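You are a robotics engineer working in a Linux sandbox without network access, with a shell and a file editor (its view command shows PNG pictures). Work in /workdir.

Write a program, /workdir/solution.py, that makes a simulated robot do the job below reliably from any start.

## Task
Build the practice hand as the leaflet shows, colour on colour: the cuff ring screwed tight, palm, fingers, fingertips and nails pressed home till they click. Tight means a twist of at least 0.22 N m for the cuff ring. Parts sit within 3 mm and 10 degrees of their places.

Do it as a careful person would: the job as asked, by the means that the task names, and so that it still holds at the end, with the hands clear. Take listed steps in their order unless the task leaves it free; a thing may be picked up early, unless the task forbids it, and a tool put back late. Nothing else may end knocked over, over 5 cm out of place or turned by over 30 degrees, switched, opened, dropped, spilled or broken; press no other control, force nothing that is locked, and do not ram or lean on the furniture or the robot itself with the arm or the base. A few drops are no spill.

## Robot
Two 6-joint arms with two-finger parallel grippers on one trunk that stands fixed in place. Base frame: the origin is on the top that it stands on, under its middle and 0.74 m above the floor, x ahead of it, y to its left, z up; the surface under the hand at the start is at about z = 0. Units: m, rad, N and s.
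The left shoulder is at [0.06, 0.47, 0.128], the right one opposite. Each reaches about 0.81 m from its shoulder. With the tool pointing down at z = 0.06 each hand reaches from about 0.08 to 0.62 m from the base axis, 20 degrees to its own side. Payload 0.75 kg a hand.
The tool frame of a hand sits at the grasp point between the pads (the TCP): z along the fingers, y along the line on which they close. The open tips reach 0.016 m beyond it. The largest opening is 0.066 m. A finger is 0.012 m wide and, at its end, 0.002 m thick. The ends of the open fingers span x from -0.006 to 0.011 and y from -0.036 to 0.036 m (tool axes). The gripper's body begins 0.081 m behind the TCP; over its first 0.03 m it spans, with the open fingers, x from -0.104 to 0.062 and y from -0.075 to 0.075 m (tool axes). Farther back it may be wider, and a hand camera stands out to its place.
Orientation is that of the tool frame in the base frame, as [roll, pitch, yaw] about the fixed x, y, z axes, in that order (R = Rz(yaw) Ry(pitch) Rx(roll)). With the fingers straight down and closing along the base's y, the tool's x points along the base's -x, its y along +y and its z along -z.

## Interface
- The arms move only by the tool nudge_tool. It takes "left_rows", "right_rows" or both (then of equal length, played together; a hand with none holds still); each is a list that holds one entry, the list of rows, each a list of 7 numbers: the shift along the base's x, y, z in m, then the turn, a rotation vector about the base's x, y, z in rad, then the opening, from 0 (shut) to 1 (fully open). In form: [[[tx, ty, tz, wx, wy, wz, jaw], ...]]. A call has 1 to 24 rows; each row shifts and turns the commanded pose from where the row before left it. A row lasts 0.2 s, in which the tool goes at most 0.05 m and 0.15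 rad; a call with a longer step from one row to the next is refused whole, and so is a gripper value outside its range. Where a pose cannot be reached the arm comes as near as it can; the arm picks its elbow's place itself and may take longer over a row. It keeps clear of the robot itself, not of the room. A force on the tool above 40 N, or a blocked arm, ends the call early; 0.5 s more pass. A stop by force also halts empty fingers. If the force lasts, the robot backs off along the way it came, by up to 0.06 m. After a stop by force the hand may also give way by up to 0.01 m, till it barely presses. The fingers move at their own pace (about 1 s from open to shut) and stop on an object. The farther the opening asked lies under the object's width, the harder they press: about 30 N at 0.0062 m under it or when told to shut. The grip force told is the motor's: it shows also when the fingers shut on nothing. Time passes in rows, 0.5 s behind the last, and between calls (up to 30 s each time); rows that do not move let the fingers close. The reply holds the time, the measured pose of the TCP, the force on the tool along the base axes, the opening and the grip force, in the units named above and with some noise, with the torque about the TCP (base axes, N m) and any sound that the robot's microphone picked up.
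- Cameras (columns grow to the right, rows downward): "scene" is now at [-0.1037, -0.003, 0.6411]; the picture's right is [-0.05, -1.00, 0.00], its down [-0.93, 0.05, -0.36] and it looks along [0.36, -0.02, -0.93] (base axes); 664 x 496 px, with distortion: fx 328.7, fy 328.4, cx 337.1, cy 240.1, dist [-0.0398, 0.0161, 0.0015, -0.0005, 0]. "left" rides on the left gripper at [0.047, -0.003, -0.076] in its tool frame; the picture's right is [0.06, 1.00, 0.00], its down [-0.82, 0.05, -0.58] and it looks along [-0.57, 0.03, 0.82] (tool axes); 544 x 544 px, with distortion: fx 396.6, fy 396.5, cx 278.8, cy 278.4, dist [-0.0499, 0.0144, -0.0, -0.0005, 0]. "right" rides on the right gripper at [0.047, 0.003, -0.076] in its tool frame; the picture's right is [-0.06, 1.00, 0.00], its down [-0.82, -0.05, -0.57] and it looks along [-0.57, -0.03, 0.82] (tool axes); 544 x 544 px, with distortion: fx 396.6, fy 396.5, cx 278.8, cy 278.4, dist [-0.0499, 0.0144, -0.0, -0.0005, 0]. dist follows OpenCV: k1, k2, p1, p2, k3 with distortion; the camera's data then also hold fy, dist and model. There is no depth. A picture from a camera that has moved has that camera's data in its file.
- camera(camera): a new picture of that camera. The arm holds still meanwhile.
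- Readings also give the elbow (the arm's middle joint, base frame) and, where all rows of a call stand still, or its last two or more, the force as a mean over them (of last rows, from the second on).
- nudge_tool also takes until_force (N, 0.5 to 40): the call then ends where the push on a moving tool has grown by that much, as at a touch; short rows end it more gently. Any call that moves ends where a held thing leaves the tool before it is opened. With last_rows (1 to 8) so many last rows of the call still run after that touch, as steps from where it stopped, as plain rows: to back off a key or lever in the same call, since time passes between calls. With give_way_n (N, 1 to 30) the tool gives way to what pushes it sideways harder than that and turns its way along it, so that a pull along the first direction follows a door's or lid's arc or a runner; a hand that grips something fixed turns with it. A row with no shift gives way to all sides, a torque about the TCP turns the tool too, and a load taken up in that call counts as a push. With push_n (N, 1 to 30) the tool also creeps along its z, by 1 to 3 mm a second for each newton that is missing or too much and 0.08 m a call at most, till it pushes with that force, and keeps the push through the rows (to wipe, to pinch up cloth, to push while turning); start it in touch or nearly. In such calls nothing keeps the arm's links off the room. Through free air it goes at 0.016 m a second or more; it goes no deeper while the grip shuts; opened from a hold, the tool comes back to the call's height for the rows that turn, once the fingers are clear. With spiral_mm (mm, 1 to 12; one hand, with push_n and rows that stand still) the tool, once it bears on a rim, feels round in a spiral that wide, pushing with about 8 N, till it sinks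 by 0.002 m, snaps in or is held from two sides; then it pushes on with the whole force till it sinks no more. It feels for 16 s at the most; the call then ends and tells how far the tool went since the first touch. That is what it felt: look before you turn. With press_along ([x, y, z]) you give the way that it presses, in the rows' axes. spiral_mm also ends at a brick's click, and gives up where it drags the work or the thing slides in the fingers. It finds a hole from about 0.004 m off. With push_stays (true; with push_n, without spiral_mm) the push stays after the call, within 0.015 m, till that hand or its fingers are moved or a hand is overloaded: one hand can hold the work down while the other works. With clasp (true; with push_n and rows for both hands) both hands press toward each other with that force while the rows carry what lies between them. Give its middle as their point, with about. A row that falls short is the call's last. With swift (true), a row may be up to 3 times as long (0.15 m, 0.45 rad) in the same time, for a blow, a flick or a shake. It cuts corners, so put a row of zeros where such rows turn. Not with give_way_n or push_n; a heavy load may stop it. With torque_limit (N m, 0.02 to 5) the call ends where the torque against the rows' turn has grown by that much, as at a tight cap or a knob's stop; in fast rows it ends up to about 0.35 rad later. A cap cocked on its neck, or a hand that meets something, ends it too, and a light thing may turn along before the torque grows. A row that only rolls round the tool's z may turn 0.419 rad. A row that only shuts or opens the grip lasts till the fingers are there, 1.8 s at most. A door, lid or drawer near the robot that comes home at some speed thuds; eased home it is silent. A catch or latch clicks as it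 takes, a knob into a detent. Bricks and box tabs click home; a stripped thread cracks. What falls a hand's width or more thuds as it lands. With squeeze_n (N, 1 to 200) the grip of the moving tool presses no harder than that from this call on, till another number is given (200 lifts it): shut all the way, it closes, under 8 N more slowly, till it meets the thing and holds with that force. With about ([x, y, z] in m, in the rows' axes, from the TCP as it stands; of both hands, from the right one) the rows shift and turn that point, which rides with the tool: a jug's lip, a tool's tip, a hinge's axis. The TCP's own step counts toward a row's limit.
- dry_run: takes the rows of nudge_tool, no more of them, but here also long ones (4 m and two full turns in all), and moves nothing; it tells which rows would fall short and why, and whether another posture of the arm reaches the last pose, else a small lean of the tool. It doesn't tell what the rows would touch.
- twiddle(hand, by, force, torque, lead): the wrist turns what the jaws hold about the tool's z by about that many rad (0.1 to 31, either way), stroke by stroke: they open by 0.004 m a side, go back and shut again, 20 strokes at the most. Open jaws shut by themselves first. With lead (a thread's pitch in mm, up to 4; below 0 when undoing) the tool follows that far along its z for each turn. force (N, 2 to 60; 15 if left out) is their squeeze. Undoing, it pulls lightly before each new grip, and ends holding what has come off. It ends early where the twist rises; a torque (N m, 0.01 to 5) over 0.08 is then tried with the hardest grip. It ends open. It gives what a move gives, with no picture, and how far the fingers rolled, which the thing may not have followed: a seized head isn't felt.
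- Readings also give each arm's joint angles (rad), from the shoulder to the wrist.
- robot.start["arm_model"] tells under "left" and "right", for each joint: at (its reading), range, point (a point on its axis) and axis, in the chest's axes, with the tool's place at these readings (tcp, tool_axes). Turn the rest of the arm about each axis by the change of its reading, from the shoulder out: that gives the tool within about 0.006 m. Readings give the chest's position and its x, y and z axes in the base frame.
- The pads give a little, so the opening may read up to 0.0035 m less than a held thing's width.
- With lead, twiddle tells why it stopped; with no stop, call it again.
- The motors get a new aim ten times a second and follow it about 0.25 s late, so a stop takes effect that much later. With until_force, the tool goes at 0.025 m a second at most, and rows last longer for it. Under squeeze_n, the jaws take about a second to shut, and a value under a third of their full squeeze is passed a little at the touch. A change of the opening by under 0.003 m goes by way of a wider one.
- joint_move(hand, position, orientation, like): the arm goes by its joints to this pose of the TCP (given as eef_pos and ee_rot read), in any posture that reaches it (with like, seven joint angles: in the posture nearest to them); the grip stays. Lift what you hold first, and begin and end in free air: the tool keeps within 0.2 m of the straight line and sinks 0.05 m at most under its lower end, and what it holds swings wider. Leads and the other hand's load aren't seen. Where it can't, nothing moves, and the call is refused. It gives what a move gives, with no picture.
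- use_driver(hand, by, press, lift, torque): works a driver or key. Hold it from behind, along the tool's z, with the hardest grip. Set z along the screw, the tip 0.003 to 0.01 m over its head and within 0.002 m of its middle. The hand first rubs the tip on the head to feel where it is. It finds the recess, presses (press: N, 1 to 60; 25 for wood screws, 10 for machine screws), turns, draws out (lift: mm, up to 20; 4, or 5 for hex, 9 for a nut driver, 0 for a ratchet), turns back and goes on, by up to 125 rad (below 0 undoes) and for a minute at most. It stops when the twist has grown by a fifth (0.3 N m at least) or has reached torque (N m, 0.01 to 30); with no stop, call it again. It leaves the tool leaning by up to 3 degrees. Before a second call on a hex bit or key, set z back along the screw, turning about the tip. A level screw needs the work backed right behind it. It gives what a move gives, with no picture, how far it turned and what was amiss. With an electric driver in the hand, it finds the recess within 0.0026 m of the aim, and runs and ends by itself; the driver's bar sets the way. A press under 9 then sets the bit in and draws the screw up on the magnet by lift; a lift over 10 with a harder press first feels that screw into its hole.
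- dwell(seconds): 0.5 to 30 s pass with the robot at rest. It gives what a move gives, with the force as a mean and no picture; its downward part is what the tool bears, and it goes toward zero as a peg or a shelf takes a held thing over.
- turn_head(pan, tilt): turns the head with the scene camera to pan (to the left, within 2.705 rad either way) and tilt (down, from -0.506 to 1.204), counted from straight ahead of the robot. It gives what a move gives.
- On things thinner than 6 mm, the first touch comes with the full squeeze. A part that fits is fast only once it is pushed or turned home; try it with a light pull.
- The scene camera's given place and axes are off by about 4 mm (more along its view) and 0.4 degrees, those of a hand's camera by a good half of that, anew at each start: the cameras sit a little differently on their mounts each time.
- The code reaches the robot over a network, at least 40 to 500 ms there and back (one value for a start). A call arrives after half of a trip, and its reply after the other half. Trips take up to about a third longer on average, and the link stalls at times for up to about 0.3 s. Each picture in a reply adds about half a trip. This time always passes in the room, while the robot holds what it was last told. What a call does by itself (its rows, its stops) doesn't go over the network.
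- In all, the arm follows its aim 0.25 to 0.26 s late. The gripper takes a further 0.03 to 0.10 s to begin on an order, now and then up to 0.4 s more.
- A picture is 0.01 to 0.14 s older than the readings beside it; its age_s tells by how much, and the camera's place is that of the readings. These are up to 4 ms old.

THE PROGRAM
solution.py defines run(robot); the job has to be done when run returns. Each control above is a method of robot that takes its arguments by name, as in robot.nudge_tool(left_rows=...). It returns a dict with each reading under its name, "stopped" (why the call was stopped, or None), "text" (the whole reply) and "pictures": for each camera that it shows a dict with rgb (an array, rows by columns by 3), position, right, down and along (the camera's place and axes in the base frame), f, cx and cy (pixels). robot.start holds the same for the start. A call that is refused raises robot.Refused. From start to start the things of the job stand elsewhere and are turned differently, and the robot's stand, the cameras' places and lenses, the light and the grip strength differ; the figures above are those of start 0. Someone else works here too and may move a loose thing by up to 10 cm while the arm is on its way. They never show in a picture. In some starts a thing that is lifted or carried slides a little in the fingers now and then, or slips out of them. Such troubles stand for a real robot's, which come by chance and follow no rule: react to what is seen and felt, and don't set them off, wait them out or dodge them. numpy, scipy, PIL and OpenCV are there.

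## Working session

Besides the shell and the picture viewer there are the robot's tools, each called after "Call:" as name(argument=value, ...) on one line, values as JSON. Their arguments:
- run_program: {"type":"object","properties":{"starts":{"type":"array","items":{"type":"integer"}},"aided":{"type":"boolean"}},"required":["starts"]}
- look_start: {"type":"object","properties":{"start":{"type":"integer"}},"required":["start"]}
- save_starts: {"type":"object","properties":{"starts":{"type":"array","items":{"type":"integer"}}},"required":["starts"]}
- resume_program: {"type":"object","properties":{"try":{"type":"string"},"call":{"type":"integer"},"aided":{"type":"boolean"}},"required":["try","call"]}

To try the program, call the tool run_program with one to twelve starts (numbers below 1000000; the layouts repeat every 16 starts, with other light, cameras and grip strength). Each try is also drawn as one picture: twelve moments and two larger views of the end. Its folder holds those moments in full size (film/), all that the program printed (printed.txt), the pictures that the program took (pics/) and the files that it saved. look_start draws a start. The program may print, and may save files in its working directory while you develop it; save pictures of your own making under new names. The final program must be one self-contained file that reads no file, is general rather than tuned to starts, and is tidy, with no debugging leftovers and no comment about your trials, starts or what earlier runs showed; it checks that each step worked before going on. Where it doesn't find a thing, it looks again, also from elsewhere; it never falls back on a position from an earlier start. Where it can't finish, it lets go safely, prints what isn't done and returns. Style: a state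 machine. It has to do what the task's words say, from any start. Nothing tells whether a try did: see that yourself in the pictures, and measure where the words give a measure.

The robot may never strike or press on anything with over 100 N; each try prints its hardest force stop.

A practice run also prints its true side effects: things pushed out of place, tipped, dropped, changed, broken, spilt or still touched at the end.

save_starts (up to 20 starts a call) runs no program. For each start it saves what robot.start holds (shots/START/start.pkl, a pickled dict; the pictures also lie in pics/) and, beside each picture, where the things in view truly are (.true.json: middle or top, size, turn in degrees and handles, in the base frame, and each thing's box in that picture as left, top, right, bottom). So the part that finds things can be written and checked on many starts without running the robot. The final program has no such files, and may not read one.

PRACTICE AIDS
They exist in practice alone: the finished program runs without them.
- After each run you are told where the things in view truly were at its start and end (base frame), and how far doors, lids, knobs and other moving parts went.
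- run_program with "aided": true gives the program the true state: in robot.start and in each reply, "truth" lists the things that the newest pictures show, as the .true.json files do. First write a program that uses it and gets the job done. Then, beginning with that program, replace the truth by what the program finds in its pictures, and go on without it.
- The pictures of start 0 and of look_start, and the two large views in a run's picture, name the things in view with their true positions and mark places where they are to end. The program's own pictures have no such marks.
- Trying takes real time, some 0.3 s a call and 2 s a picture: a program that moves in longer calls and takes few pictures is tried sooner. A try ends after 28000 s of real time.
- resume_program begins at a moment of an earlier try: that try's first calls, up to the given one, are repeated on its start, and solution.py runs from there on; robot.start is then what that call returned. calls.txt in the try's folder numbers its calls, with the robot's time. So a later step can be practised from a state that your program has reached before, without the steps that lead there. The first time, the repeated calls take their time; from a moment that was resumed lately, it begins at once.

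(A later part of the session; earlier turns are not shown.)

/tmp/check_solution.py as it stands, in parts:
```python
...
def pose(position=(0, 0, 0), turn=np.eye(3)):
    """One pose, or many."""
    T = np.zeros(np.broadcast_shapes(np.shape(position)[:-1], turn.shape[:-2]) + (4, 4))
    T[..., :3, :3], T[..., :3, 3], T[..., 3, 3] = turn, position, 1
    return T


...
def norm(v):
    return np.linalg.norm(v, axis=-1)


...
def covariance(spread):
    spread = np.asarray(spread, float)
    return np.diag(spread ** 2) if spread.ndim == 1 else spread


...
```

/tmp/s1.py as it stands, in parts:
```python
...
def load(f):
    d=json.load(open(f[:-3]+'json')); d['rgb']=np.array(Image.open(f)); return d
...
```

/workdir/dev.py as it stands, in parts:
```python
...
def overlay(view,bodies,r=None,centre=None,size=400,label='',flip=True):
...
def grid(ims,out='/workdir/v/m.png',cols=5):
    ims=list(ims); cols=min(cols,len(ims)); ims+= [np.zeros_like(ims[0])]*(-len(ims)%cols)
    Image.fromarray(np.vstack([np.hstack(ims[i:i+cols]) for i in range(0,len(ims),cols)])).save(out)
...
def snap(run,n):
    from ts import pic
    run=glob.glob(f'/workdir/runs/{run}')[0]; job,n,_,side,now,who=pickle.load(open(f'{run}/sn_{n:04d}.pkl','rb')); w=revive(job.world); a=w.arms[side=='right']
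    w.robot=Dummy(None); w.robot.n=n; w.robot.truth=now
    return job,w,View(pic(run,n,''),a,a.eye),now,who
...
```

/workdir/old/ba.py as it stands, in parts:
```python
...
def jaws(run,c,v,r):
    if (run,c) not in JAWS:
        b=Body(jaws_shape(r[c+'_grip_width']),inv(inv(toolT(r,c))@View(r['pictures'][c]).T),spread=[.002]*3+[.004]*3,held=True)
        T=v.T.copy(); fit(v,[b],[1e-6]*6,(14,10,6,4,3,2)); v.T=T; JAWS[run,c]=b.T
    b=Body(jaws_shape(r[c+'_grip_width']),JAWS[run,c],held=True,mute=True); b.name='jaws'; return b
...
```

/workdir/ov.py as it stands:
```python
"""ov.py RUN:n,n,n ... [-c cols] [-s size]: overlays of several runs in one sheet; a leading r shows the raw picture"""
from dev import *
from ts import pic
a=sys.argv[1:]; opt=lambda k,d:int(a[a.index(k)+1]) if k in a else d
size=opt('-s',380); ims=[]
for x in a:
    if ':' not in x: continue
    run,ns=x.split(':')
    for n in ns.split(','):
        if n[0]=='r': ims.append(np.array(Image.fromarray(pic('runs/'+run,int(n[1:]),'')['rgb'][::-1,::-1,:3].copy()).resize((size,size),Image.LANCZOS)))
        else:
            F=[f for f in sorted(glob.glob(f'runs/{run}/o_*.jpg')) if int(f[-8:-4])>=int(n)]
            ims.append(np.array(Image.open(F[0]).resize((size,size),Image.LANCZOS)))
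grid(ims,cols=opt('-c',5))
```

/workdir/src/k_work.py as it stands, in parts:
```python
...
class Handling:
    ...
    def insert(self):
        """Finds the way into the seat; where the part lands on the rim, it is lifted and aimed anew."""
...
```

Call:
run_program(starts=[1042,1050,1051,1052,1044,1045,1048,1049,1053,1041], aided=true)

```text
start 1042: the program ran to its end; ended at 2078 s after 1401 calls; force stops 1, the hardest at 40 N; side effects: hand thumb tip is still touched; hand thumb nail is still touched; hand index tip is still touched; picture: runs/049_start1042/film.png
truly, at the start (base frame, m): practice hand base middle [0.128, 0.052, 0.019], turned 1.0 degrees; wrist piece middle [0.248, 0.138, 0.025], turned 176.0 degrees; cuff ring middle [0.342, 0.307, 0.008], turned -101.0 degrees; palm piece middle [0.01, 0.251, 0.055], turned 69.0 degrees; red-banded finger middle [0.231, -0.282, 0.019], turned 123.0 degrees; red-banded fingertip middle [0.262, -0.235, 0.018], turned 112.0 degrees; red nail tip middle [0.165, 0.259, 0.03], turned 87.0 degrees; yellow-banded finger middle [0.096, -0.228, 0.035], turned -65.0 degrees; yellow-banded fingertip middle [0.014, -0.135, 0.02], turned 50.0 degrees; yellow nail tip middle [0.169, 0.355, 0.03], turned 87.0 degrees; green-banded finger middle [0.029, 0.109, 0.027], turned 41.0 degrees; green-banded fingertip middle [0.169, -0.037, 0.022], turned -103.0 degrees; green nail tip middle [0.162, 0.211, 0.03], turned 87.0 degrees; blue-banded finger middle [0.266, 0.069, 0.026], turned 66.0 degrees; blue-banded fingertip middle [0.251, -0.114, 0.021], turned -71.0 degrees; blue nail tip middle [0.16, 0.164, 0.03], turned 87.0 degrees
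truly, at the end (base frame, m): practice hand base middle [0.128, 0.052, 0.019], turned 1.0 degrees; wrist piece middle [0.126, 0.052, 0.052], turned 1.0 degrees; cuff ring middle [0.128, 0.052, 0.03], turned -26.0 degrees; palm piece middle [0.105, 0.053, 0.117], turned 1.0 degrees; red-banded finger middle [0.052, 0.051, 0.127], turned 1.0 degrees; red-banded fingertip middle [0.047, 0.05, 0.155], turned 1.0 degrees; red nail tip middle [0.051, 0.044, 0.171], turned -1.0 degrees; yellow-banded finger middle [0.08, 0.051, 0.182], turned 1.0 degrees; yellow-banded fingertip middle [0.075, 0.05, 0.217], turned 1.0 degrees; yellow nail tip middle [0.074, 0.044, 0.233], turned 1.0 degrees; green-banded finger middle [0.105, 0.051, 0.19], turned 2.0 degrees; green-banded fingertip middle [0.102, 0.051, 0.229], turned 3.0 degrees; green nail tip middle [0.102, 0.045, 0.248], turned 3.0 degrees; blue-banded finger middle [0.131, 0.052, 0.186], turned 1.0 degrees; blue-banded fingertip middle [0.129, 0.051, 0.223], turned 1.0 degrees; purple-banded finger middle [0.155, 0.052, 0.175], turned 1.0 degrees
stopped seated 16 owed 0 tight True {'the base': 6, 'the wrist': 0, 'the ring': 2, 'the palm': 0, 'the purple finger': 0, 'the green finger': 0, 'the blue finger': 0, 'the yellow finger': 2, 'the red finger': 0, 'the green tip': 0, 'the blue tip': 0, 'the purple tip': 0, 'the yellow tip': 0, 'the red tip': 0, 'the purple nail': 0, 'the green nail': 0, 'the blue nail': 1, 'the yellow nail': 2} 1401 calls 2894 s

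start 1050: the program ran to its end; ended at 1151 s after 766 calls; force stops 0; side effects: none; picture: runs/049_start1050/film.png
truly, at the start (base frame, m): practice hand base middle [0.298, 0.005, 0.019], turned 52.0 degrees; wrist piece middle [0.101, 0.191, 0.025], turned -48.0 degrees; cuff ring middle [0.027, -0.16, 0.008], turned 116.0 degrees; palm piece middle [0.367, -0.291, 0.013], turned -108.0 degrees; red-banded finger middle [0.339, 0.416, 0.019], turned 73.0 degrees; red-banded fingertip middle [0.419, 0.253, 0.018], turned 0.0 degrees; red nail tip middle [0.187, -0.256, 0.03], turned -90.0 degrees; yellow-banded finger middle [0.13, 0.056, 0.025], turned -77.0 degrees; yellow-banded fingertip middle [0.189, 0.379, 0.02], turned 87.0 degrees; yellow nail tip middle [0.188, -0.352, 0.03], turned -90.0 degrees; green-banded finger middle [0.112, 0.299, 0.027], turned -157.0 degrees; green-banded fingertip middle [0.335, 0.163, 0.022], turned 112.0 degrees; green nail tip middle [0.187, -0.208, 0.03], turned -90.0 degrees; blue-banded finger middle [0.111, -0.05, 0.026], turned 151.0 degrees; blue-banded fingertip middle [0.16, 0.01, 0.021], turned -170.0 degrees; blue nail tip middle [0.187, -0.16, 0.03], turned -90.0 degrees
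truly, at the end (base frame, m): practice hand base middle [0.295, 0.002, 0.019], turned 48.0 degrees; wrist piece middle [0.295, 0.002, 0.05], turned 48.0 degrees; cuff ring middle [0.295, 0.002, 0.026], turned -116.0 degrees; palm piece middle [0.284, -0.009, 0.117], turned 48.0 degrees; red-banded finger middle [0.25, -0.049, 0.131], turned 48.0 degrees; red-banded fingertip middle [0.248, -0.051, 0.159], turned 47.0 degrees; red nail tip middle [0.253, -0.055, 0.173], turned 47.0 degrees; yellow-banded finger middle [0.271, -0.025, 0.183], turned 48.0 degrees; yellow-banded fingertip middle [0.269, -0.026, 0.219], turned 48.0 degrees; yellow nail tip middle [0.274, -0.03, 0.235], turned 49.0 degrees; green-banded finger middle [0.288, -0.006, 0.189], turned 48.0 degrees; green-banded fingertip middle [0.287, -0.006, 0.229], turned 49.0 degrees; green nail tip middle [0.291, -0.011, 0.246], turned 48.0 degrees; blue-banded finger middle [0.305, 0.013, 0.184], turned 48.0 degrees; blue-banded fingertip middle [0.305, 0.014, 0.221], turned 47.0 degrees; blue nail tip middle [0.31, 0.01, 0.237], turned 48.0 degrees
 seated 18 owed 0 tight True {'the wrist': 0, 'the ring': 0, 'the palm': 1, 'the red finger': 0, 'the blue finger': 0, 'the purple finger': 0, 'the yellow finger': 0, 'the green finger': 0, 'the purple tip': 0, 'the green tip': 0, 'the blue tip': 0, 'the yellow tip': 1, 'the red tip': 0, 'the purple nail': 0, 'the blue nail': 0, 'the green nail': 0, 'the yellow nail': 0, 'the red nail': 0, 'clearing the hands': 28} 766 calls 1748 s

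start 1051: the program ran to its end; ended at 1334 s after 827 calls; force stops 0; side effects: none; picture: runs/049_start1051/film.png
truly, at the start (base frame, m): practice hand base middle [0.21, -0.086, 0.019], turned -89.0 degrees; wrist piece middle [0.084, 0.143, 0.025], turned 101.0 degrees; cuff ring middle [0.111, -0.294, 0.008], turned -179.0 degrees; palm piece middle [0.406, -0.345, 0.013], turned -137.0 degrees; red-banded finger middle [0.322, -0.143, 0.019], turned -125.0 degrees; red-banded fingertip middle [0.421, 0.235, 0.018], turned 45.0 degrees; red nail tip middle [0.244, -0.317, 0.03], turned -93.0 degrees; yellow-banded finger middle [0.414, 0.294, 0.025], turned -93.0 degrees; yellow-banded fingertip middle [0.367, 0.04, 0.02], turned 71.0 degrees; yellow nail tip middle [0.239, -0.413, 0.03], turned -93.0 degrees; green-banded finger middle [0.153, 0.019, 0.027], turned 98.0 degrees; green-banded fingertip middle [0.177, 0.116, 0.032], turned 38.0 degrees; green nail tip middle [0.247, -0.269, 0.03], turned -93.0 degrees; blue-banded finger middle [0.287, 0.31, 0.036], turned -164.0 degrees; blue-banded fingertip middle [0.089, -0.027, 0.021], turned 5.0 degrees; blue nail tip middle [0.25, -0.221, 0.03], turned -93.0 degrees
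truly, at the end (base frame, m): practice hand base middle [0.211, -0.086, 0.019], turned -26.0 degrees; wrist piece middle [0.211, -0.086, 0.05], turned -26.0 degrees; cuff ring middle [0.211, -0.086, 0.026], turned 164.0 degrees; palm piece middle [0.198, -0.078, 0.117], turned -26.0 degrees; red-banded finger middle [0.15, -0.055, 0.131], turned -27.0 degrees; red-banded fingertip middle [0.148, -0.054, 0.159], turned -26.0 degrees; red nail tip middle [0.145, -0.06, 0.172], turned -26.0 degrees; yellow-banded finger middle [0.179, -0.069, 0.183], turned -27.0 degrees; yellow-banded fingertip middle [0.177, -0.068, 0.219], turned -26.0 degrees; yellow nail tip middle [0.174, -0.074, 0.235], turned -24.0 degrees; green-banded finger middle [0.202, -0.081, 0.189], turned -26.0 degrees; green-banded fingertip middle [0.201, -0.08, 0.229], turned -27.0 degrees; green nail tip middle [0.198, -0.086, 0.247], turned -27.0 degrees; blue-banded finger middle [0.224, -0.092, 0.184], turned -27.0 degrees; blue-banded fingertip middle [0.225, -0.092, 0.221], turned -25.0 degrees; blue nail tip middle [0.223, -0.098, 0.238], turned -25.0 degrees
 seated 18 owed 0 tight True {'the wrist': 0, 'the ring': 0, 'the palm': 1, 'the purple finger': 0, 'the blue finger': 0, 'the green finger': 0, 'the red finger': 0, 'the yellow finger': 0, 'the purple tip': 0, 'the green tip': 0, 'the blue tip': 1, 'the yellow tip': 0, 'the red tip': 0, 'the purple nail': 0, 'the green nail': 0, 'the blue nail': 0, 'the yellow nail': 0, 'the red nail': 0, 'clearing the hands': 28} 827 calls 1973 s

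start 1052: the program ran to its end; ended at 1462 s after 819 calls; force stops 0; side effects: none; picture: runs/049_start1052/film.png
truly, at the start (base frame, m): practice hand base middle [0.092, -0.229, 0.019], turned 93.0 degrees; wrist piece middle [0.137, 0.161, 0.025], turned 122.0 degrees; cuff ring middle [0.388, -0.252, 0.008], turned 116.0 degrees; palm piece middle [0.362, -0.392, 0.014], turned 72.0 degrees; red-banded finger middle [0.359, 0.318, 0.019], turned 48.0 degrees; red-banded fingertip middle [0.053, 0.227, 0.018], turned -162.0 degrees; red nail tip middle [0.199, -0.276, 0.03], turned -91.0 degrees; yellow-banded fingertip middle [0.237, -0.009, 0.02], turned 88.0 degrees; yellow nail tip middle [0.197, -0.372, 0.03], turned -91.0 degrees; green-banded finger middle [0.121, -0.001, 0.027], turned 130.0 degrees; green-banded fingertip middle [0.067, 0.184, 0.022], turned 4.0 degrees; green nail tip middle [0.2, -0.228, 0.03], turned -91.0 degrees; blue-banded finger middle [0.178, -0.012, 0.026], turned 60.0 degrees; blue-banded fingertip middle [0.138, 0.343, 0.021], turned 100.0 degrees; blue nail tip middle [0.201, -0.18, 0.03], turned -91.0 degrees; purple-banded finger middle [0.262, 0.077, 0.02], turned -142.0 degrees
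truly, at the end (base frame, m): practice hand base middle [0.09, -0.231, 0.019], turned -86.0 degrees; wrist piece middle [0.09, -0.231, 0.05], turned -86.0 degrees; cuff ring middle [0.09, -0.231, 0.026], turned -32.0 degrees; palm piece middle [0.09, -0.215, 0.117], turned -86.0 degrees; red-banded finger middle [0.086, -0.163, 0.131], turned -87.0 degrees; red-banded fingertip middle [0.086, -0.16, 0.159], turned -85.0 degrees; red nail tip middle [0.079, -0.161, 0.172], turned -84.0 degrees; yellow-banded finger middle [0.088, -0.195, 0.183], turned -87.0 degrees; yellow-banded fingertip middle [0.088, -0.193, 0.219], turned -86.0 degrees; yellow nail tip middle [0.082, -0.192, 0.234], turned -86.0 degrees; green-banded finger middle [0.09, -0.22, 0.189], turned -86.0 degrees; green-banded fingertip middle [0.089, -0.22, 0.229], turned -86.0 degrees; green nail tip middle [0.083, -0.22, 0.247], turned -86.0 degrees; blue-banded finger middle [0.091, -0.245, 0.184], turned -86.0 degrees; blue-banded fingertip middle [0.091, -0.247, 0.221], turned -85.0 degrees; blue nail tip middle [0.086, -0.247, 0.237], turned -85.0 degrees
 seated 18 owed 0 tight True {'the wrist': 0, 'the ring': 2, 'the palm': 0, 'the purple finger': 0, 'the blue finger': 0, 'the yellow finger': 0, 'the green finger': 0, 'the red finger': 0, 'the green tip': 0, 'the purple tip': 0, 'the blue tip': 1, 'the yellow tip': 0, 'the red tip': 0, 'the yellow nail': 0, 'the purple nail': 0, 'the blue nail': 0, 'the green nail': 0, 'the red nail': 0, 'clearing the hands': 28} 819 calls 2075 s

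start 1044: the program ran to its end; ended at 1263 s after 779 calls; force stops 0; side effects: none; picture: runs/049_start1044/film.png
truly, at the start (base frame, m): practice hand base middle [0.225, -0.026, 0.019], turned 4.0 degrees; wrist piece middle [0.056, 0.197, 0.025], turned 24.0 degrees; cuff ring middle [0.03, -0.125, 0.008], turned -166.0 degrees; palm piece middle [0.36, -0.161, 0.055], turned 85.0 degrees; red-banded finger middle [0.37, 0.229, 0.019], turned -7.0 degrees; red-banded fingertip middle [0.291, 0.223, 0.028], turned -101.0 degrees; red nail tip middle [0.216, -0.295, 0.03], turned -89.0 degrees; yellow-banded finger middle [0.162, 0.073, 0.025], turned -55.0 degrees; yellow-banded fingertip middle [0.083, 0.291, 0.02], turned -168.0 degrees; yellow nail tip middle [0.218, -0.391, 0.03], turned -89.0 degrees; green-banded finger middle [0.279, 0.09, 0.027], turned 35.0 degrees; green-banded fingertip middle [0.373, 0.073, 0.022], turned -144.0 degrees; green nail tip middle [0.216, -0.247, 0.03], turned -89.0 degrees; blue-banded finger middle [0.352, -0.071, 0.026], turned 156.0 degrees; blue-banded fingertip middle [0.323, 0.316, 0.008], turned -80.0 degrees; blue nail tip middle [0.215, -0.199, 0.03], turned -89.0 degrees
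truly, at the end (base frame, m): practice hand base middle [0.225, -0.026, 0.019], turned -29.0 degrees; wrist piece middle [0.225, -0.027, 0.05], turned -29.0 degrees; cuff ring middle [0.225, -0.026, 0.026], turned -162.0 degrees; palm piece middle [0.212, -0.018, 0.117], turned -30.0 degrees; red-banded finger middle [0.166, 0.007, 0.131], turned -29.0 degrees; red-banded fingertip middle [0.163, 0.008, 0.159], turned -32.0 degrees; red nail tip middle [0.159, 0.003, 0.172], turned -33.0 degrees; yellow-banded finger middle [0.194, -0.009, 0.183], turned -30.0 degrees; yellow-banded fingertip middle [0.192, -0.008, 0.219], turned -29.0 degrees; yellow nail tip middle [0.189, -0.012, 0.234], turned -27.0 degrees; green-banded finger middle [0.216, -0.021, 0.189], turned -30.0 degrees; green-banded fingertip middle [0.215, -0.021, 0.229], turned -29.0 degrees; green nail tip middle [0.213, -0.027, 0.246], turned -28.0 degrees; blue-banded finger middle [0.238, -0.034, 0.184], turned -30.0 degrees; blue-banded fingertip middle [0.239, -0.034, 0.221], turned -29.0 degrees; blue nail tip middle [0.236, -0.039, 0.237], turned -29.0 degrees
 seated 18 owed 0 tight True {'the wrist': 0, 'the ring': 0, 'the palm': 0, 'the purple finger': 0, 'the red finger': 0, 'the blue finger': 0, 'the green finger': 0, 'the yellow finger': 0, 'the purple tip': 1, 'the blue tip': 0, 'the green tip': 0, 'the yellow tip': 0, 'the red tip': 0, 'the yellow nail': 0, 'the purple nail': 2, 'the blue nail': 0, 'the green nail': 0, 'the red nail': 0, 'clearing the hands': 28} 779 calls 1877 s

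start 1045: the program ran to its end; ended at 1139 s after 742 calls; force stops 0; side effects: none; picture: runs/049_start1045/film.png
truly, at the start (base frame, m): practice hand base middle [0.136, 0.022, 0.019], turned 178.0 degrees; wrist piece middle [0.053, -0.121, 0.025], turned 52.0 degrees; cuff ring middle [0.026, -0.284, 0.008], turned -57.0 degrees; palm piece middle [0.336, -0.271, 0.055], turned -82.0 degrees; red-banded finger middle [0.108, 0.216, 0.019], turned -59.0 degrees; red-banded fingertip middle [0.286, -0.074, 0.018], turned -18.0 degrees; red nail tip middle [0.187, -0.235, 0.03], turned -90.0 degrees; yellow-banded finger middle [0.382, 0.058, 0.025], turned 143.0 degrees; yellow-banded fingertip middle [0.376, 0.213, 0.02], turned 166.0 degrees; yellow nail tip middle [0.187, -0.331, 0.03], turned -90.0 degrees; green-banded finger middle [0.179, 0.418, 0.027], turned -124.0 degrees; green-banded fingertip middle [0.257, 0.198, 0.032], turned -41.0 degrees; green nail tip middle [0.187, -0.187, 0.03], turned -90.0 degrees; blue-banded finger middle [0.127, -0.08, 0.026], turned -23.0 degrees; blue-banded fingertip middle [0.193, 0.151, 0.03], turned 141.0 degrees; blue nail tip middle [0.187, -0.139, 0.03], turned -90.0 degrees
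truly, at the end (base frame, m): practice hand base middle [0.137, 0.022, 0.019], turned 44.0 degrees; wrist piece middle [0.137, 0.022, 0.05], turned 44.0 degrees; cuff ring middle [0.137, 0.022, 0.026], turned 116.0 degrees; palm piece middle [0.125, 0.012, 0.117], turned 44.0 degrees; red-banded finger middle [0.088, -0.026, 0.131], turned 44.0 degrees; red-banded fingertip middle [0.086, -0.028, 0.159], turned 44.0 degrees; red nail tip middle [0.091, -0.032, 0.172], turned 43.0 degrees; yellow-banded finger middle [0.111, -0.004, 0.183], turned 44.0 degrees; yellow-banded fingertip middle [0.109, -0.005, 0.219], turned 43.0 degrees; yellow nail tip middle [0.114, -0.009, 0.235], turned 47.0 degrees; green-banded finger middle [0.129, 0.014, 0.189], turned 44.0 degrees; green-banded fingertip middle [0.129, 0.014, 0.229], turned 43.0 degrees; green nail tip middle [0.133, 0.009, 0.246], turned 44.0 degrees; blue-banded finger middle [0.147, 0.031, 0.184], turned 44.0 degrees; blue-banded fingertip middle [0.148, 0.032, 0.221], turned 43.0 degrees; blue nail tip middle [0.152, 0.028, 0.237], turned 43.0 degrees
 seated 18 owed 0 tight True {'the wrist': 0, 'the ring': 0, 'the palm': 0, 'the green finger': 0, 'the purple finger': 0, 'the blue finger': 0, 'the yellow finger': 0, 'the red finger': 0, 'the purple tip': 0, 'the yellow tip': 0, 'the green tip': 0, 'the blue tip': 0, 'the red tip': 0, 'the purple nail': 0, 'the blue nail': 0, 'the green nail': 0, 'the yellow nail': 0, 'the red nail': 0, 'clearing the hands': 28} 742 calls 1827 s

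start 1048: the program ran to its end; ended at 1102 s after 759 calls; force stops 0; side effects: none; picture: runs/049_start1048/film.png
truly, at the start (base frame, m): practice hand base middle [0.211, 0.017, 0.019], turned 8.0 degrees; wrist piece middle [0.059, 0.199, 0.025], turned -80.0 degrees; cuff ring middle [0.075, -0.132, 0.008], turned -136.0 degrees; palm piece middle [0.331, -0.139, 0.055], turned -2.0 degrees; red-banded finger middle [0.119, 0.254, 0.019], turned -91.0 degrees; red-banded fingertip middle [0.189, 0.464, 0.018], turned 10.0 degrees; red nail tip middle [0.235, -0.224, 0.03], turned -57.0 degrees; yellow-banded finger middle [0.318, 0.435, 0.025], turned 70.0 degrees; yellow-banded fingertip middle [0.162, 0.347, 0.02], turned -74.0 degrees; yellow nail tip middle [0.288, -0.304, 0.03], turned -57.0 degrees; green-banded finger middle [0.353, 0.049, 0.027], turned 158.0 degrees; green-banded fingertip middle [0.263, 0.289, 0.032], turned -130.0 degrees; green nail tip middle [0.209, -0.184, 0.03], turned -57.0 degrees; blue-banded finger middle [0.257, 0.126, 0.026], turned 134.0 degrees; blue-banded fingertip middle [0.098, 0.026, 0.021], turned 69.0 degrees; purple-banded finger middle [0.339, 0.185, 0.02], turned -165.0 degrees
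truly, at the end (base frame, m): practice hand base middle [0.211, 0.017, 0.019], turned 42.0 degrees; wrist piece middle [0.211, 0.017, 0.05], turned 42.0 degrees; cuff ring middle [0.211, 0.017, 0.026], turned 5.0 degrees; palm piece middle [0.199, 0.008, 0.117], turned 42.0 degrees; red-banded finger middle [0.16, -0.028, 0.131], turned 42.0 degrees; red-banded fingertip middle [0.158, -0.03, 0.159], turned 42.0 degrees; red nail tip middle [0.163, -0.035, 0.174], turned 45.0 degrees; yellow-banded finger middle [0.184, -0.007, 0.183], turned 42.0 degrees; yellow-banded fingertip middle [0.182, -0.009, 0.219], turned 42.0 degrees; yellow nail tip middle [0.187, -0.013, 0.234], turned 45.0 degrees; green-banded finger middle [0.203, 0.01, 0.189], turned 42.0 degrees; green-banded fingertip middle [0.202, 0.01, 0.229], turned 41.0 degrees; green nail tip middle [0.207, 0.005, 0.246], turned 42.0 degrees; blue-banded finger middle [0.222, 0.027, 0.184], turned 42.0 degrees; blue-banded fingertip middle [0.222, 0.028, 0.221], turned 42.0 degrees; blue nail tip middle [0.226, 0.023, 0.238], turned 42.0 degrees
 seated 18 owed 0 tight True {'the wrist': 0, 'the ring': 0, 'the palm': 0, 'the purple finger': 0, 'the blue finger': 0, 'the yellow finger': 0, 'the green finger': 0, 'the red finger': 0, 'the red tip': 0, 'the yellow tip': 0, 'the purple tip': 0, 'the green tip': 0, 'the blue tip': 0, 'the purple nail': 0, 'the blue nail': 0, 'the green nail': 0, 'the yellow nail': 0, 'the red nail': 0, 'clearing the hands': 28} 759 calls 1760 s

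start 1049: the program ran to its end; ended at 1009 s after 713 calls; force stops 0; side effects: none; picture: runs/049_start1049/film.png
truly, at the start (base frame, m): practice hand base middle [0.195, -0.003, 0.019], turned 180.0 degrees; wrist piece middle [0.34, -0.045, 0.025], turned -81.0 degrees; cuff ring middle [0.091, -0.22, 0.008], turned -178.0 degrees; palm piece middle [0.322, -0.241, 0.055], turned 39.0 degrees; red-banded finger middle [0.358, 0.075, 0.019], turned 80.0 degrees; red-banded fingertip middle [0.437, 0.331, 0.018], turned -159.0 degrees; red nail tip middle [0.203, -0.23, 0.03], turned -81.0 degrees; yellow-banded finger middle [0.325, 0.234, 0.025], turned -90.0 degrees; yellow-banded fingertip middle [0.335, 0.392, 0.02], turned -135.0 degrees; yellow nail tip middle [0.217, -0.325, 0.03], turned -81.0 degrees; green-banded finger middle [0.003, 0.111, 0.027], turned -86.0 degrees; green-banded fingertip middle [0.153, 0.129, 0.022], turned -80.0 degrees; green nail tip middle [0.196, -0.182, 0.03], turned -81.0 degrees; blue-banded finger middle [0.127, 0.288, 0.026], turned 88.0 degrees; blue-banded fingertip middle [0.215, 0.357, 0.03], turned 145.0 degrees; blue nail tip middle [0.189, -0.135, 0.03], turned -81.0 degrees
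truly, at the end (base frame, m): practice hand base middle [0.198, -0.004, 0.019], turned 14.0 degrees; wrist piece middle [0.198, -0.004, 0.05], turned 14.0 degrees; cuff ring middle [0.198, -0.004, 0.026], turned 152.0 degrees; palm piece middle [0.182, -0.006, 0.117], turned 13.0 degrees; red-banded finger middle [0.131, -0.02, 0.131], turned 13.0 degrees; red-banded fingertip middle [0.129, -0.02, 0.159], turned 13.0 degrees; red nail tip middle [0.13, -0.027, 0.172], turned 11.0 degrees; yellow-banded finger middle [0.162, -0.012, 0.183], turned 13.0 degrees; yellow-banded fingertip middle [0.16, -0.013, 0.219], turned 13.0 degrees; yellow nail tip middle [0.162, -0.018, 0.234], turned 14.0 degrees; green-banded finger middle [0.187, -0.006, 0.189], turned 15.0 degrees; green-banded fingertip middle [0.186, -0.007, 0.229], turned 15.0 degrees; green nail tip middle [0.187, -0.012, 0.246], turned 16.0 degrees; blue-banded finger middle [0.211, -0.001, 0.184], turned 13.0 degrees; blue-banded fingertip middle [0.213, 0.0, 0.221], turned 14.0 degrees; blue nail tip middle [0.213, -0.006, 0.237], turned 14.0 degrees
 seated 18 owed 0 tight True {'the wrist': 0, 'the ring': 0, 'the palm': 0, 'the purple finger': 0, 'the blue finger': 0, 'the green finger': 0, 'the yellow finger': 0, 'the red finger': 0, 'the purple tip': 0, 'the blue tip': 0, 'the green tip': 0, 'the red tip': 0, 'the yellow tip': 0, 'the purple nail': 0, 'the blue nail': 0, 'the green nail': 0, 'the yellow nail': 0, 'the red nail': 0, 'clearing the hands': 28} 713 calls 1689 s

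start 1053: the program ran to its end; ended at 1446 s after 762 calls; force stops 0; side effects: none; picture: runs/049_start1053/film.png
truly, at the start (base frame, m): practice hand base middle [0.224, 0.016, 0.019], turned 167.0 degrees; wrist piece middle [0.269, 0.457, 0.025], turned -34.0 degrees; cuff ring middle [-0.007, -0.17, 0.008], turned 152.0 degrees; palm piece middle [0.25, -0.321, 0.065], turned -169.0 degrees; red-banded finger middle [0.145, 0.13, 0.019], turned 134.0 degrees; red-banded fingertip middle [0.18, 0.247, 0.028], turned -180.0 degrees; red nail tip middle [0.173, -0.242, 0.03], turned -95.0 degrees; yellow-banded finger middle [0.186, 0.368, 0.035], turned 95.0 degrees; yellow-banded fingertip middle [0.001, 0.327, 0.02], turned 51.0 degrees; yellow nail tip middle [0.164, -0.338, 0.03], turned -95.0 degrees; green-banded finger middle [0.212, 0.303, 0.037], turned -73.0 degrees; green-banded fingertip middle [-0.006, 0.259, 0.022], turned -28.0 degrees; green nail tip middle [0.178, -0.195, 0.03], turned -95.0 degrees; blue-banded finger middle [0.065, 0.088, 0.026], turned -31.0 degrees; blue-banded fingertip middle [0.069, 0.037, 0.021], turned 76.0 degrees; blue nail tip middle [0.182, -0.147, 0.03], turned -95.0 degrees
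truly, at the end (base frame, m): practice hand base middle [0.224, 0.015, 0.019], turned 23.0 degrees; wrist piece middle [0.224, 0.015, 0.05], turned 22.0 degrees; cuff ring middle [0.224, 0.015, 0.026], turned 138.0 degrees; palm piece middle [0.209, 0.01, 0.117], turned 22.0 degrees; red-banded finger middle [0.161, -0.011, 0.131], turned 22.0 degrees; red-banded fingertip middle [0.158, -0.012, 0.159], turned 20.0 degrees; red nail tip middle [0.161, -0.018, 0.172], turned 19.0 degrees; yellow-banded finger middle [0.191, 0.001, 0.183], turned 22.0 degrees; yellow-banded fingertip middle [0.189, 0.0, 0.219], turned 22.0 degrees; yellow nail tip middle [0.19, -0.005, 0.234], turned 23.0 degrees; green-banded finger middle [0.214, 0.011, 0.189], turned 22.0 degrees; green-banded fingertip middle [0.214, 0.011, 0.229], turned 22.0 degrees; green nail tip middle [0.216, 0.005, 0.247], turned 23.0 degrees; blue-banded finger middle [0.237, 0.02, 0.184], turned 21.0 degrees; blue-banded fingertip middle [0.239, 0.021, 0.221], turned 20.0 degrees; blue nail tip middle [0.241, 0.015, 0.238], turned 20.0 degrees
 seated 18 owed 0 tight True {'the wrist': 0, 'the ring': 0, 'the palm': 0, 'the purple finger': 0, 'the red finger': 0, 'the blue finger': 1, 'the green finger': 0, 'the yellow finger': 0, 'the purple tip': 0, 'the green tip': 0, 'the blue tip': 1, 'the yellow tip': 0, 'the red tip': 0, 'the purple nail': 0, 'the blue nail': 0, 'the green nail': 0, 'the yellow nail': 0, 'the red nail': 0, 'clearing the hands': 28} 762 calls 2055 s

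start 1041: the program ran to its end; ended at 1186 s after 812 calls; force stops 0; side effects: none; picture: runs/049_start1041/film.png
truly, at the start (base frame, m): practice hand base middle [0.25, 0.002, 0.019], turned -44.0 degrees; wrist piece middle [0.019, 0.181, 0.025], turned 35.0 degrees; cuff ring middle [0.078, -0.312, 0.008], turned -67.0 degrees; palm piece middle [0.351, -0.262, 0.055], turned -95.0 degrees; red-banded finger middle [0.37, 0.191, 0.019], turned -16.0 degrees; red-banded fingertip middle [0.165, 0.119, 0.018], turned -79.0 degrees; red nail tip middle [0.162, -0.278, 0.03], turned -93.0 degrees; yellow-banded finger middle [0.06, 0.295, 0.025], turned 18.0 degrees; yellow-banded fingertip middle [0.365, -0.074, 0.02], turned 157.0 degrees; yellow nail tip middle [0.157, -0.374, 0.03], turned -93.0 degrees; green-banded finger middle [0.089, 0.23, 0.027], turned 77.0 degrees; green-banded fingertip middle [0.33, 0.389, 0.022], turned 131.0 degrees; green nail tip middle [0.165, -0.23, 0.03], turned -93.0 degrees; blue-banded finger middle [0.362, 0.3, 0.026], turned 88.0 degrees; blue-banded fingertip middle [0.102, 0.03, 0.021], turned 52.0 degrees; blue nail tip middle [0.168, -0.182, 0.03], turned -93.0 degrees
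truly, at the end (base frame, m): practice hand base middle [0.25, 0.0, 0.019], turned 46.0 degrees; wrist piece middle [0.25, 0.0, 0.05], turned 46.0 degrees; cuff ring middle [0.25, 0.0, 0.026], turned 84.0 degrees; palm piece middle [0.239, -0.01, 0.117], turned 46.0 degrees; red-banded finger middle [0.203, -0.049, 0.131], turned 46.0 degrees; red-banded fingertip middle [0.201, -0.051, 0.159], turned 44.0 degrees; red nail tip middle [0.207, -0.054, 0.173], turned 48.0 degrees; yellow-banded finger middle [0.225, -0.026, 0.183], turned 46.0 degrees; yellow-banded fingertip middle [0.223, -0.027, 0.219], turned 47.0 degrees; yellow nail tip middle [0.228, -0.031, 0.234], turned 48.0 degrees; green-banded finger middle [0.243, -0.008, 0.189], turned 46.0 degrees; green-banded fingertip middle [0.242, -0.008, 0.229], turned 46.0 degrees; green nail tip middle [0.247, -0.012, 0.246], turned 46.0 degrees; blue-banded finger middle [0.26, 0.01, 0.184], turned 46.0 degrees; blue-banded fingertip middle [0.261, 0.011, 0.221], turned 45.0 degrees; blue nail tip middle [0.265, 0.008, 0.237], turned 45.0 degrees
 seated 18 owed 0 tight True {'the wrist': 0, 'the ring': 0, 'the palm': 0, 'the purple finger': 0, 'the red finger': 0, 'the yellow finger': 0, 'the green finger': 0, 'the blue finger': 0, 'the purple tip': 0, 'the green tip': 0, 'the blue tip': 0, 'the yellow tip': 0, 'the red tip': 0, 'the purple nail': 0, 'the blue nail': 0, 'the green nail': 0, 'the yellow nail': 0, 'the red nail': 0, 'clearing the hands': 28} 812 calls 1908 s
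```

```bash
cd /workdir; python3 lg.py 049_start1042 0 330 -v | grep -v "recognise" | awk '!/^  look/ || /FAIL|base|ring|wrist/' | cut -c1-190 | head -190
```

```text
#0 READY finding the parts
#4 SURVEY finding the parts
  look 9 l ok |base m0.86 n350 d[0.5,-4.4,-7.9,0.9,0.2,2.3]
  look 12 r ok |base m0.84 n366 d[1.1,4.4,0.5,0,-1.5,0.6]
  look 20 l ok |wrist m0.82 n256 d[0,0,-2.3,0.1,0.3,-0.1]
  RESPIN 50 yellow tip [   0.25   -0.19    0.18   -0.15    0.55 -173.9 ]
  look 95 l ok |ring m0.82 n319 d[0,0,-0.1,0,0,1.1]
  look 112 l ok |ring m0.71 n325 d[0.5,-0.6,0.5,-0.1,-0.1,0]
    run missing [] bad []
#112 CHOOSE finding the parts
#112 TURN_BASE finding the parts
  look 114 l ok |base m0.82 n482 d[0,0.5,0,0,0,0.7]
  look 116 l ok |base m0.79 n523 d[0.1,-0.1,-0.1,0,0,0]
    settle 122 [-0.2,0.5,8.1]
the base: the base is not where it was
#122 RECOVER the base
#125 SURVEY the base
  look 129 l ok |base m0.71 n381 d[0,0.2,0.4,0,0.1,0.3]
  look 149 l ok |ring m0.56 n329 d[0.6,-0.5,-0.3,0,0,0]
  look 151 l ok |ring m0.61 n320 d[-0.5,1.1,-0.1,0.1,0,0]
    run missing [] bad []
#151 CHOOSE the base
#151 TURN_BASE the base
  look 154 l ok |base m0.83 n488 d[0.5,0,-0.1,-0.1,0,-0.1]
  look 156 l ok |base m0.82 n536 d[0.4,-0.3,-0.2,0,0,-0.1]
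    settle 162 [-0.2,-0.1,8]
the base: the base is not where it was
#162 RECOVER the base
#165 SURVEY the base
  look 169 l ok |base m0.86 n378 d[-0.3,0.1,1,0,-0.1,0.3]
  look 187 l ok |ring m0.70 n320 d[0.2,0.2,0.4,0,0,0.2]
    run missing [] bad []
#187 CHOOSE the base
#187 TURN_BASE the base
  look 189 l ok |base m0.84 n482 d[0,0.2,-0.2,0,0,-0.2]
  look 191 l ok |base m0.82 n527 d[0.3,0.1,-0.3,0.1,0,0]
    settle 197 [1.6,-0.6,7.8]
the base: the base is not where it was
#197 RECOVER the base
#200 SURVEY the base
  look 204 r ok |base m0.84 n373 d[0.4,-0.2,0.4,-0.1,0,-0.6]
  look 216 l FAIL |nail board m0.33 n238 d[0,0,0,0,0,0]
  look 222 l FAIL |ring m0.06 n306 d[0,0,0,0,0,0]
  look 224 l ok |ring m0.80 n320 d[0.2,0.5,-0.2,0,0,0.5]
    run missing [] bad []
#224 CHOOSE the base
#224 TURN_BASE the base
  look 227 l ok |base m0.82 n480 d[0.1,0.4,0,0,0,0.1]
  look 229 l ok |base m0.81 n529 d[0.4,-0.1,-0.3,0,0,0]
    settle 235 [-0.4,0.4,7.8]
the base: the base is not where it was
#235 RECOVER the base
#238 SURVEY the base
  look 242 l ok |base m0.72 n366 d[0.4,0,0,0,0,0.8]
  look 261 l ok |ring m0.81 n318 d[0.5,-0.5,0.2,0,-0.1,-0.1]
    run missing [] bad []
#261 CHOOSE the base
#261 TURN_BASE the base
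  look 263 l ok |base m0.84 n469 d[0.1,0.1,0,0,0,-0.1]
  look 265 l ok |base m0.81 n525 d[0.1,-0.2,-0.2,0,0,-0.2]
    settle 271 [0.2,-0.5,7.9]
the base: the base is not where it was
#271 RECOVER the base
#274 SURVEY the base
  look 278 l ok |base m0.86 n366 d[-0.2,-0.1,0.6,0,-0.1,-0.2]
  look 297 l FAIL |ring m0.16 n329 d[0,0,0,0,0,0]
  look 299 l ok |ring m0.82 n317 d[0.3,0.5,0.2,0,0,-0.6]
    run missing [] bad []
#299 CHOOSE the base
#299 TURN_BASE the base
  look 302 l ok |base m0.83 n479 d[0.1,0.2,-0.4,0,0,0]
  look 304 l ok |base m0.83 n532 d[0.3,-0.2,0,0,0,-0.1]
    settle 310 [-0.8,-0.5,7.7]
the base: the base is not where it was
#310 RECOVER the base
#313 SURVEY the base
  look 317 r ok |base m0.84 n371 d[0.3,0,0.5,0,0,-0.6]
```

```bash
cd /workdir && cat > t_jaw.py <<'E'
import sys; sys.path.insert(0,'/workdir')
import dev; from dev import *
import glob,pickle
ims=[]
for d in sorted(sum([glob.glob(f'/workdir/runs/{r}') for r in sys.argv[1:]],[])):
    F=sorted(glob.glob(d+'/sn_*.pkl')); run=d.split('/')[-1]
    later=pickle.load(open(F[3],'rb'))[0].world; s=run
    for f in F[:2]:
        job,w,view,now,who=snap(run,int(f[-8:-4])); a=view.carrier; b=later.arms[a.side=='right']
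        s+='  %s %s'%(a.side[0],(gap(inv(a.eye)@b.eye,np.eye(4))*U).round(1))
    print(s)
E
python3 t_jaw.py '049*' '048*'; cat ts.py | head -30
```

```text
048_start1024  l [ 1.1  1.1 -3.4 -0.1  0.1  0. ]  r [-0.1 -0.1  0.1 -0.  -0.   0. ]
048_start1025  l [ 1.9  2.   0.8 -0.1  0.2 -0. ]  r [ 0.3  1.3  1.7 -0.  -0.1  0.1]
048_start1026  l [-1.5 -0.1  0.1 -0.1  0.1 -0.1]  r [ 1.6  1.2  0.6 -0.1  0.  -0. ]
048_start1027  l [ 2.3  1.8  0.1 -0.   0.1  0. ]  r [ 0.   1.2  0.7 -0.  -0.  -0. ]
048_start1030  l [-0.4  3.3 -1.5 -0.   0.   0.1]  r [-0.9  1.3 -1.9 -0.  -0.   0. ]
048_start1031  l [-1.1 -2.   4.1  0.1  0.2  0. ]  r [ 1.6  0.5 -0.4 -0.1  0.  -0. ]
048_start1034  l [ 0.2  1.7 -1.1 -0.1  0.1 -0.1]  r [ 2.4 -0.2  0.3 -0.1  0.  -0.1]
048_start1037  l [-2.4  0.2  5.6 -0.1  0.1 -0.1]  r [ 0.9  1.2  1.5 -0.2 -0.1  0. ]
048_start1038  l [-2.1  1.6  7.9 -0.1  0.1 -0. ]  r [ 1.1  0.2 -2.3 -0.  -0.1  0. ]
048_start1039  l [ 3.2  4.  -1.6 -0.2  0.2  0.1]  r [-0.7 -0.2 -3.1 -0.1 -0.1  0.1]
049_start1041  l [-1.1 -0.5  1.8 -0.1  0.2  0.1]  r [-1.2  2.7  2.4 -0.  -0.   0.1]
049_start1042  l [ 1.4 -2.  11.7 -0.1  0.1  0.1]  r [-0.7  2.1  1.9 -0.1 -0.1 -0. ]
049_start1044  l [-0.1  0.7  4.1 -0.   0.1  0. ]  r [-1.1 -0.2  0.4 -0.1 -0.  -0. ]
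049_start1045  l [ 0.2 -0.6  1.8 -0.1  0.1  0. ]  r [ 1.7  0.6 -3.7 -0.1 -0.1  0.1]
049_start1048  l [-2.2  0.8  0.8 -0.1  0.1 -0.1]  r [-0.2  1.5  0.1  0.  -0.   0.1]
049_start1049  l [-3.4 -0.6 -0.6  0.   0.1  0. ]  r [ 1.1  0.8 -0.  -0.1 -0.1 -0.1]
049_start1050  l [-0.5  2.4  0.9 -0.1  0.   0. ]  r [ 0.4  2.   3.4 -0.1 -0.1  0.1]
049_start1051  l [ 1.8  0.8 -1.4 -0.   0.2 -0. ]  r [ 0.5  2.8  2.2 -0.1 -0.  -0. ]
049_start1052  l [ 0.8  1.   0.4 -0.   0.1  0. ]  r [ 0.6 -0.   3.5 -0.2 -0.1 -0. ]
049_start1053  l [ 0.3  3.6 -5.1 -0.   0.2  0. ]  r [-1.1  3.5  2.5 -0.1 -0.   0.1]
from dev import *
def pic(run,n,side):
    """picture taken by call n"""
    k=sum(l.split()[-1]=='camera' for l in open(run+'/calls.txt').read().split('\n')[n:] if l)
    f=sorted(glob.glob(f'{run}/pics/*.png'),key=lambda f:int(os.path.basename(f).split('_')[0]))[-1-k]; d=json.load(open(f[:-3]+'json')); d['rgb']=np.array(Image.open(f)); return d
if __name__=='__main__':
  out=[]
  for run in sorted(glob.glob('runs/02[68]_*'))[int(sys.argv[1])::2]:
    if not os.path.exists(run+'/world.pkl') or run.endswith('14'): continue
    w,_,tr=pickle.load(open(run+'/world.pkl','rb'))
    for l in open(run+'/log.txt'):
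        m=re.match(r'  look (\d+) (\w) ok \|(\w+ (tip|finger))',l)
        if not m or m[3] not in tr or tr[m[3]]['tilt']>10: continue
        v=scene_view(pic(run,int(m[1]),m[2])); name=m[3]; t=Body(shape_of(name),w[name].place)
        sh,sc=slide(v,[t],[t],70); p=carry(t.T,t.shape.middle); t.T=shifted(t.T,v.on_plane(v.project(p)+sh,p[2])[0]-p)
        fit(v,[t],[v.carrier,t],covariance([1e-6]*6+[.008,.008,.008,.05,.05,.05]),(9,6,4,3,2,2))
        if t.match<.55: continue
        middle=pose(t.shape.middle*(1,1,0)); rows=[]
        for T in t.T@middle@pose(turn=rot_z(SPINS))@inv(middle):
            b=Body(t.shape,T); fit(v,[b],[v.carrier,b],covariance([1e-6]*6+[.008,.008,.0015,DEG,DEG,20*DEG]),(9,6,4,3,2,2))
            rows.append((wrap(heading(b.T[:3,0])-tr[name]['yaw']*DEG)/DEG,b.match,b.seen,overlap(v,[b],b)))
        face=wrap(heading(v.T[:3,3]-p)-(tr[name]['yaw']-90)*DEG)/DEG
        out.append((run[5:],name,face,np.array(rows)))
  pickle.dump(out,open(f'v/spin{sys.argv[1]}.pkl','wb'))
```

```bash
cd /workdir && python3 ov.py 049_start1042:9,114,116 -c 3 -s 420; grep -n "def jaws_shape" -B2 -A28 src/b_shape.py; python3 -c "
import json;print(json.load(open('dim.json'))['jaw'])"
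```

```text
239-
240-
241:def jaws_shape(width):
242-    """Both gripper fingers in the tool's frame."""
243-    s = Shape()
244-    for side in (-1, 1):
245-        rings = [np.array([[x, side * (width / MM / 2 + y), z] for x in (x0, x1) for y in (inner, outer)])
246-                 for z, x0, x1, inner, outer in DIM["jaw"]]
247-        s.loft(rings, JAW)
248-    return s.done()
[[15.6, -2.6, 7.3, 0, 1.8], [-10, -11.7, 12.5, 2.5, 12.8], [-50, -26.1, 21, 6.6, 29.6]]
```

View /workdir/v/m.png

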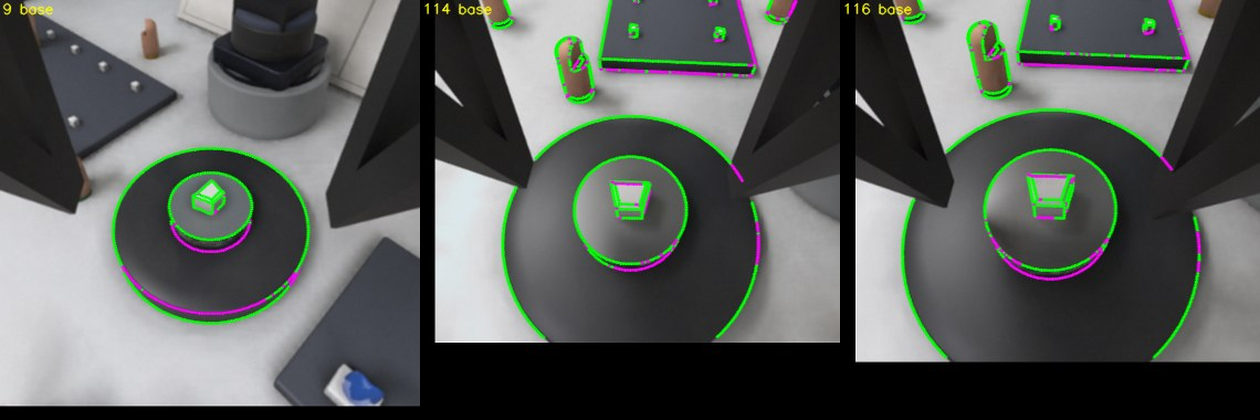

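```bash
cd /workdir && cat > t_jaw2.py <<'E'
import sys; sys.path.insert(0,'/workdir')
import dev; from dev import *
import glob,pickle
ims=[]
for spec in sys.argv[1:]:
    run,k=spec.split(':'); F=sorted(glob.glob(f'/workdir/runs/{run}/sn_*.pkl'))
    job,w,view,now,who=snap(run,int(F[int(k)][-8:-4])); arm=view.carrier; jaws=arm.jaws; fits=[]
    prior = covariance([1e-6] * 6 + [0.004] * 6)
    for guess in product((-3, 0, 3), (-3, 0, 3), (-8, -4, 0, 4, 8)):
        jaws.T = pose(arm.eye[:3, :3] @ guess * MM)
        fit(view, [jaws], [arm, jaws], prior, (12, 9, 6, 4, 3, 2), [arm.T, np.eye(4)])
        fits.append((jaws.match, jaws.T, jaws.seen))
    fits.sort(key=lambda f:-f[0]); seen=[]
    for m,T,n in fits:
        o=gap(inv(arm.eye)@inv(T)@arm.eye,np.eye(4))*U
        if all(norm(o[:3]-s)>1.2 for s in seen):
            seen.append(o[:3]); print(run,'%.2f %d'%(m,n),o.round(1))
            if len(seen)<3: jaws.T=T; ims.append(overlay(view,[jaws],size=520,label='%.2f %.1f'%(m,o[2])))
        if len(seen)>5: break
grid(ims,cols=2)
E
python3 t_jaw2.py 049_start1042:0 048_start1038:0
```

```text
049_start1042 0.44 317 [ 1.4 -2.  11.7 -0.1  0.1  0.1]
049_start1042 0.41 331 [ 1.4  1.6  8.3 -0.1  0.   0.1]
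049_start1042 0.40 335 [ 1.4  3.2  6.7 -0.1  0.   0.1]
049_start1042 0.36 309 [-4.  -2.5 13.1 -0.1 -0.   0. ]
049_start1042 0.34 322 [ 5.3 -1.4  2.4 -0.1  0.1  0.1]
049_start1042 0.33 317 [ 3.4 -2.6  7.9 -0.1  0.1  0.1]
048_start1038 0.96 337 [-2.1  1.6  7.9 -0.1  0.1 -0. ]
048_start1038 0.52 358 [ 0.7  4.4  0.1 -0.  -0.1  0.2]
048_start1038 0.46 345 [-0.3  3.4  1.3 -0.1  0.1 -0. ]
048_start1038 0.42 356 [-4.6  4.1 -1.   0.   0.1 -0. ]
048_start1038 0.41 326 [-2.7 -2.1  8.8 -0.  -0.   0. ]
048_start1038 0.39 328 [-1.  -1.2  8.3 -0.1  0.1  0. ]
```

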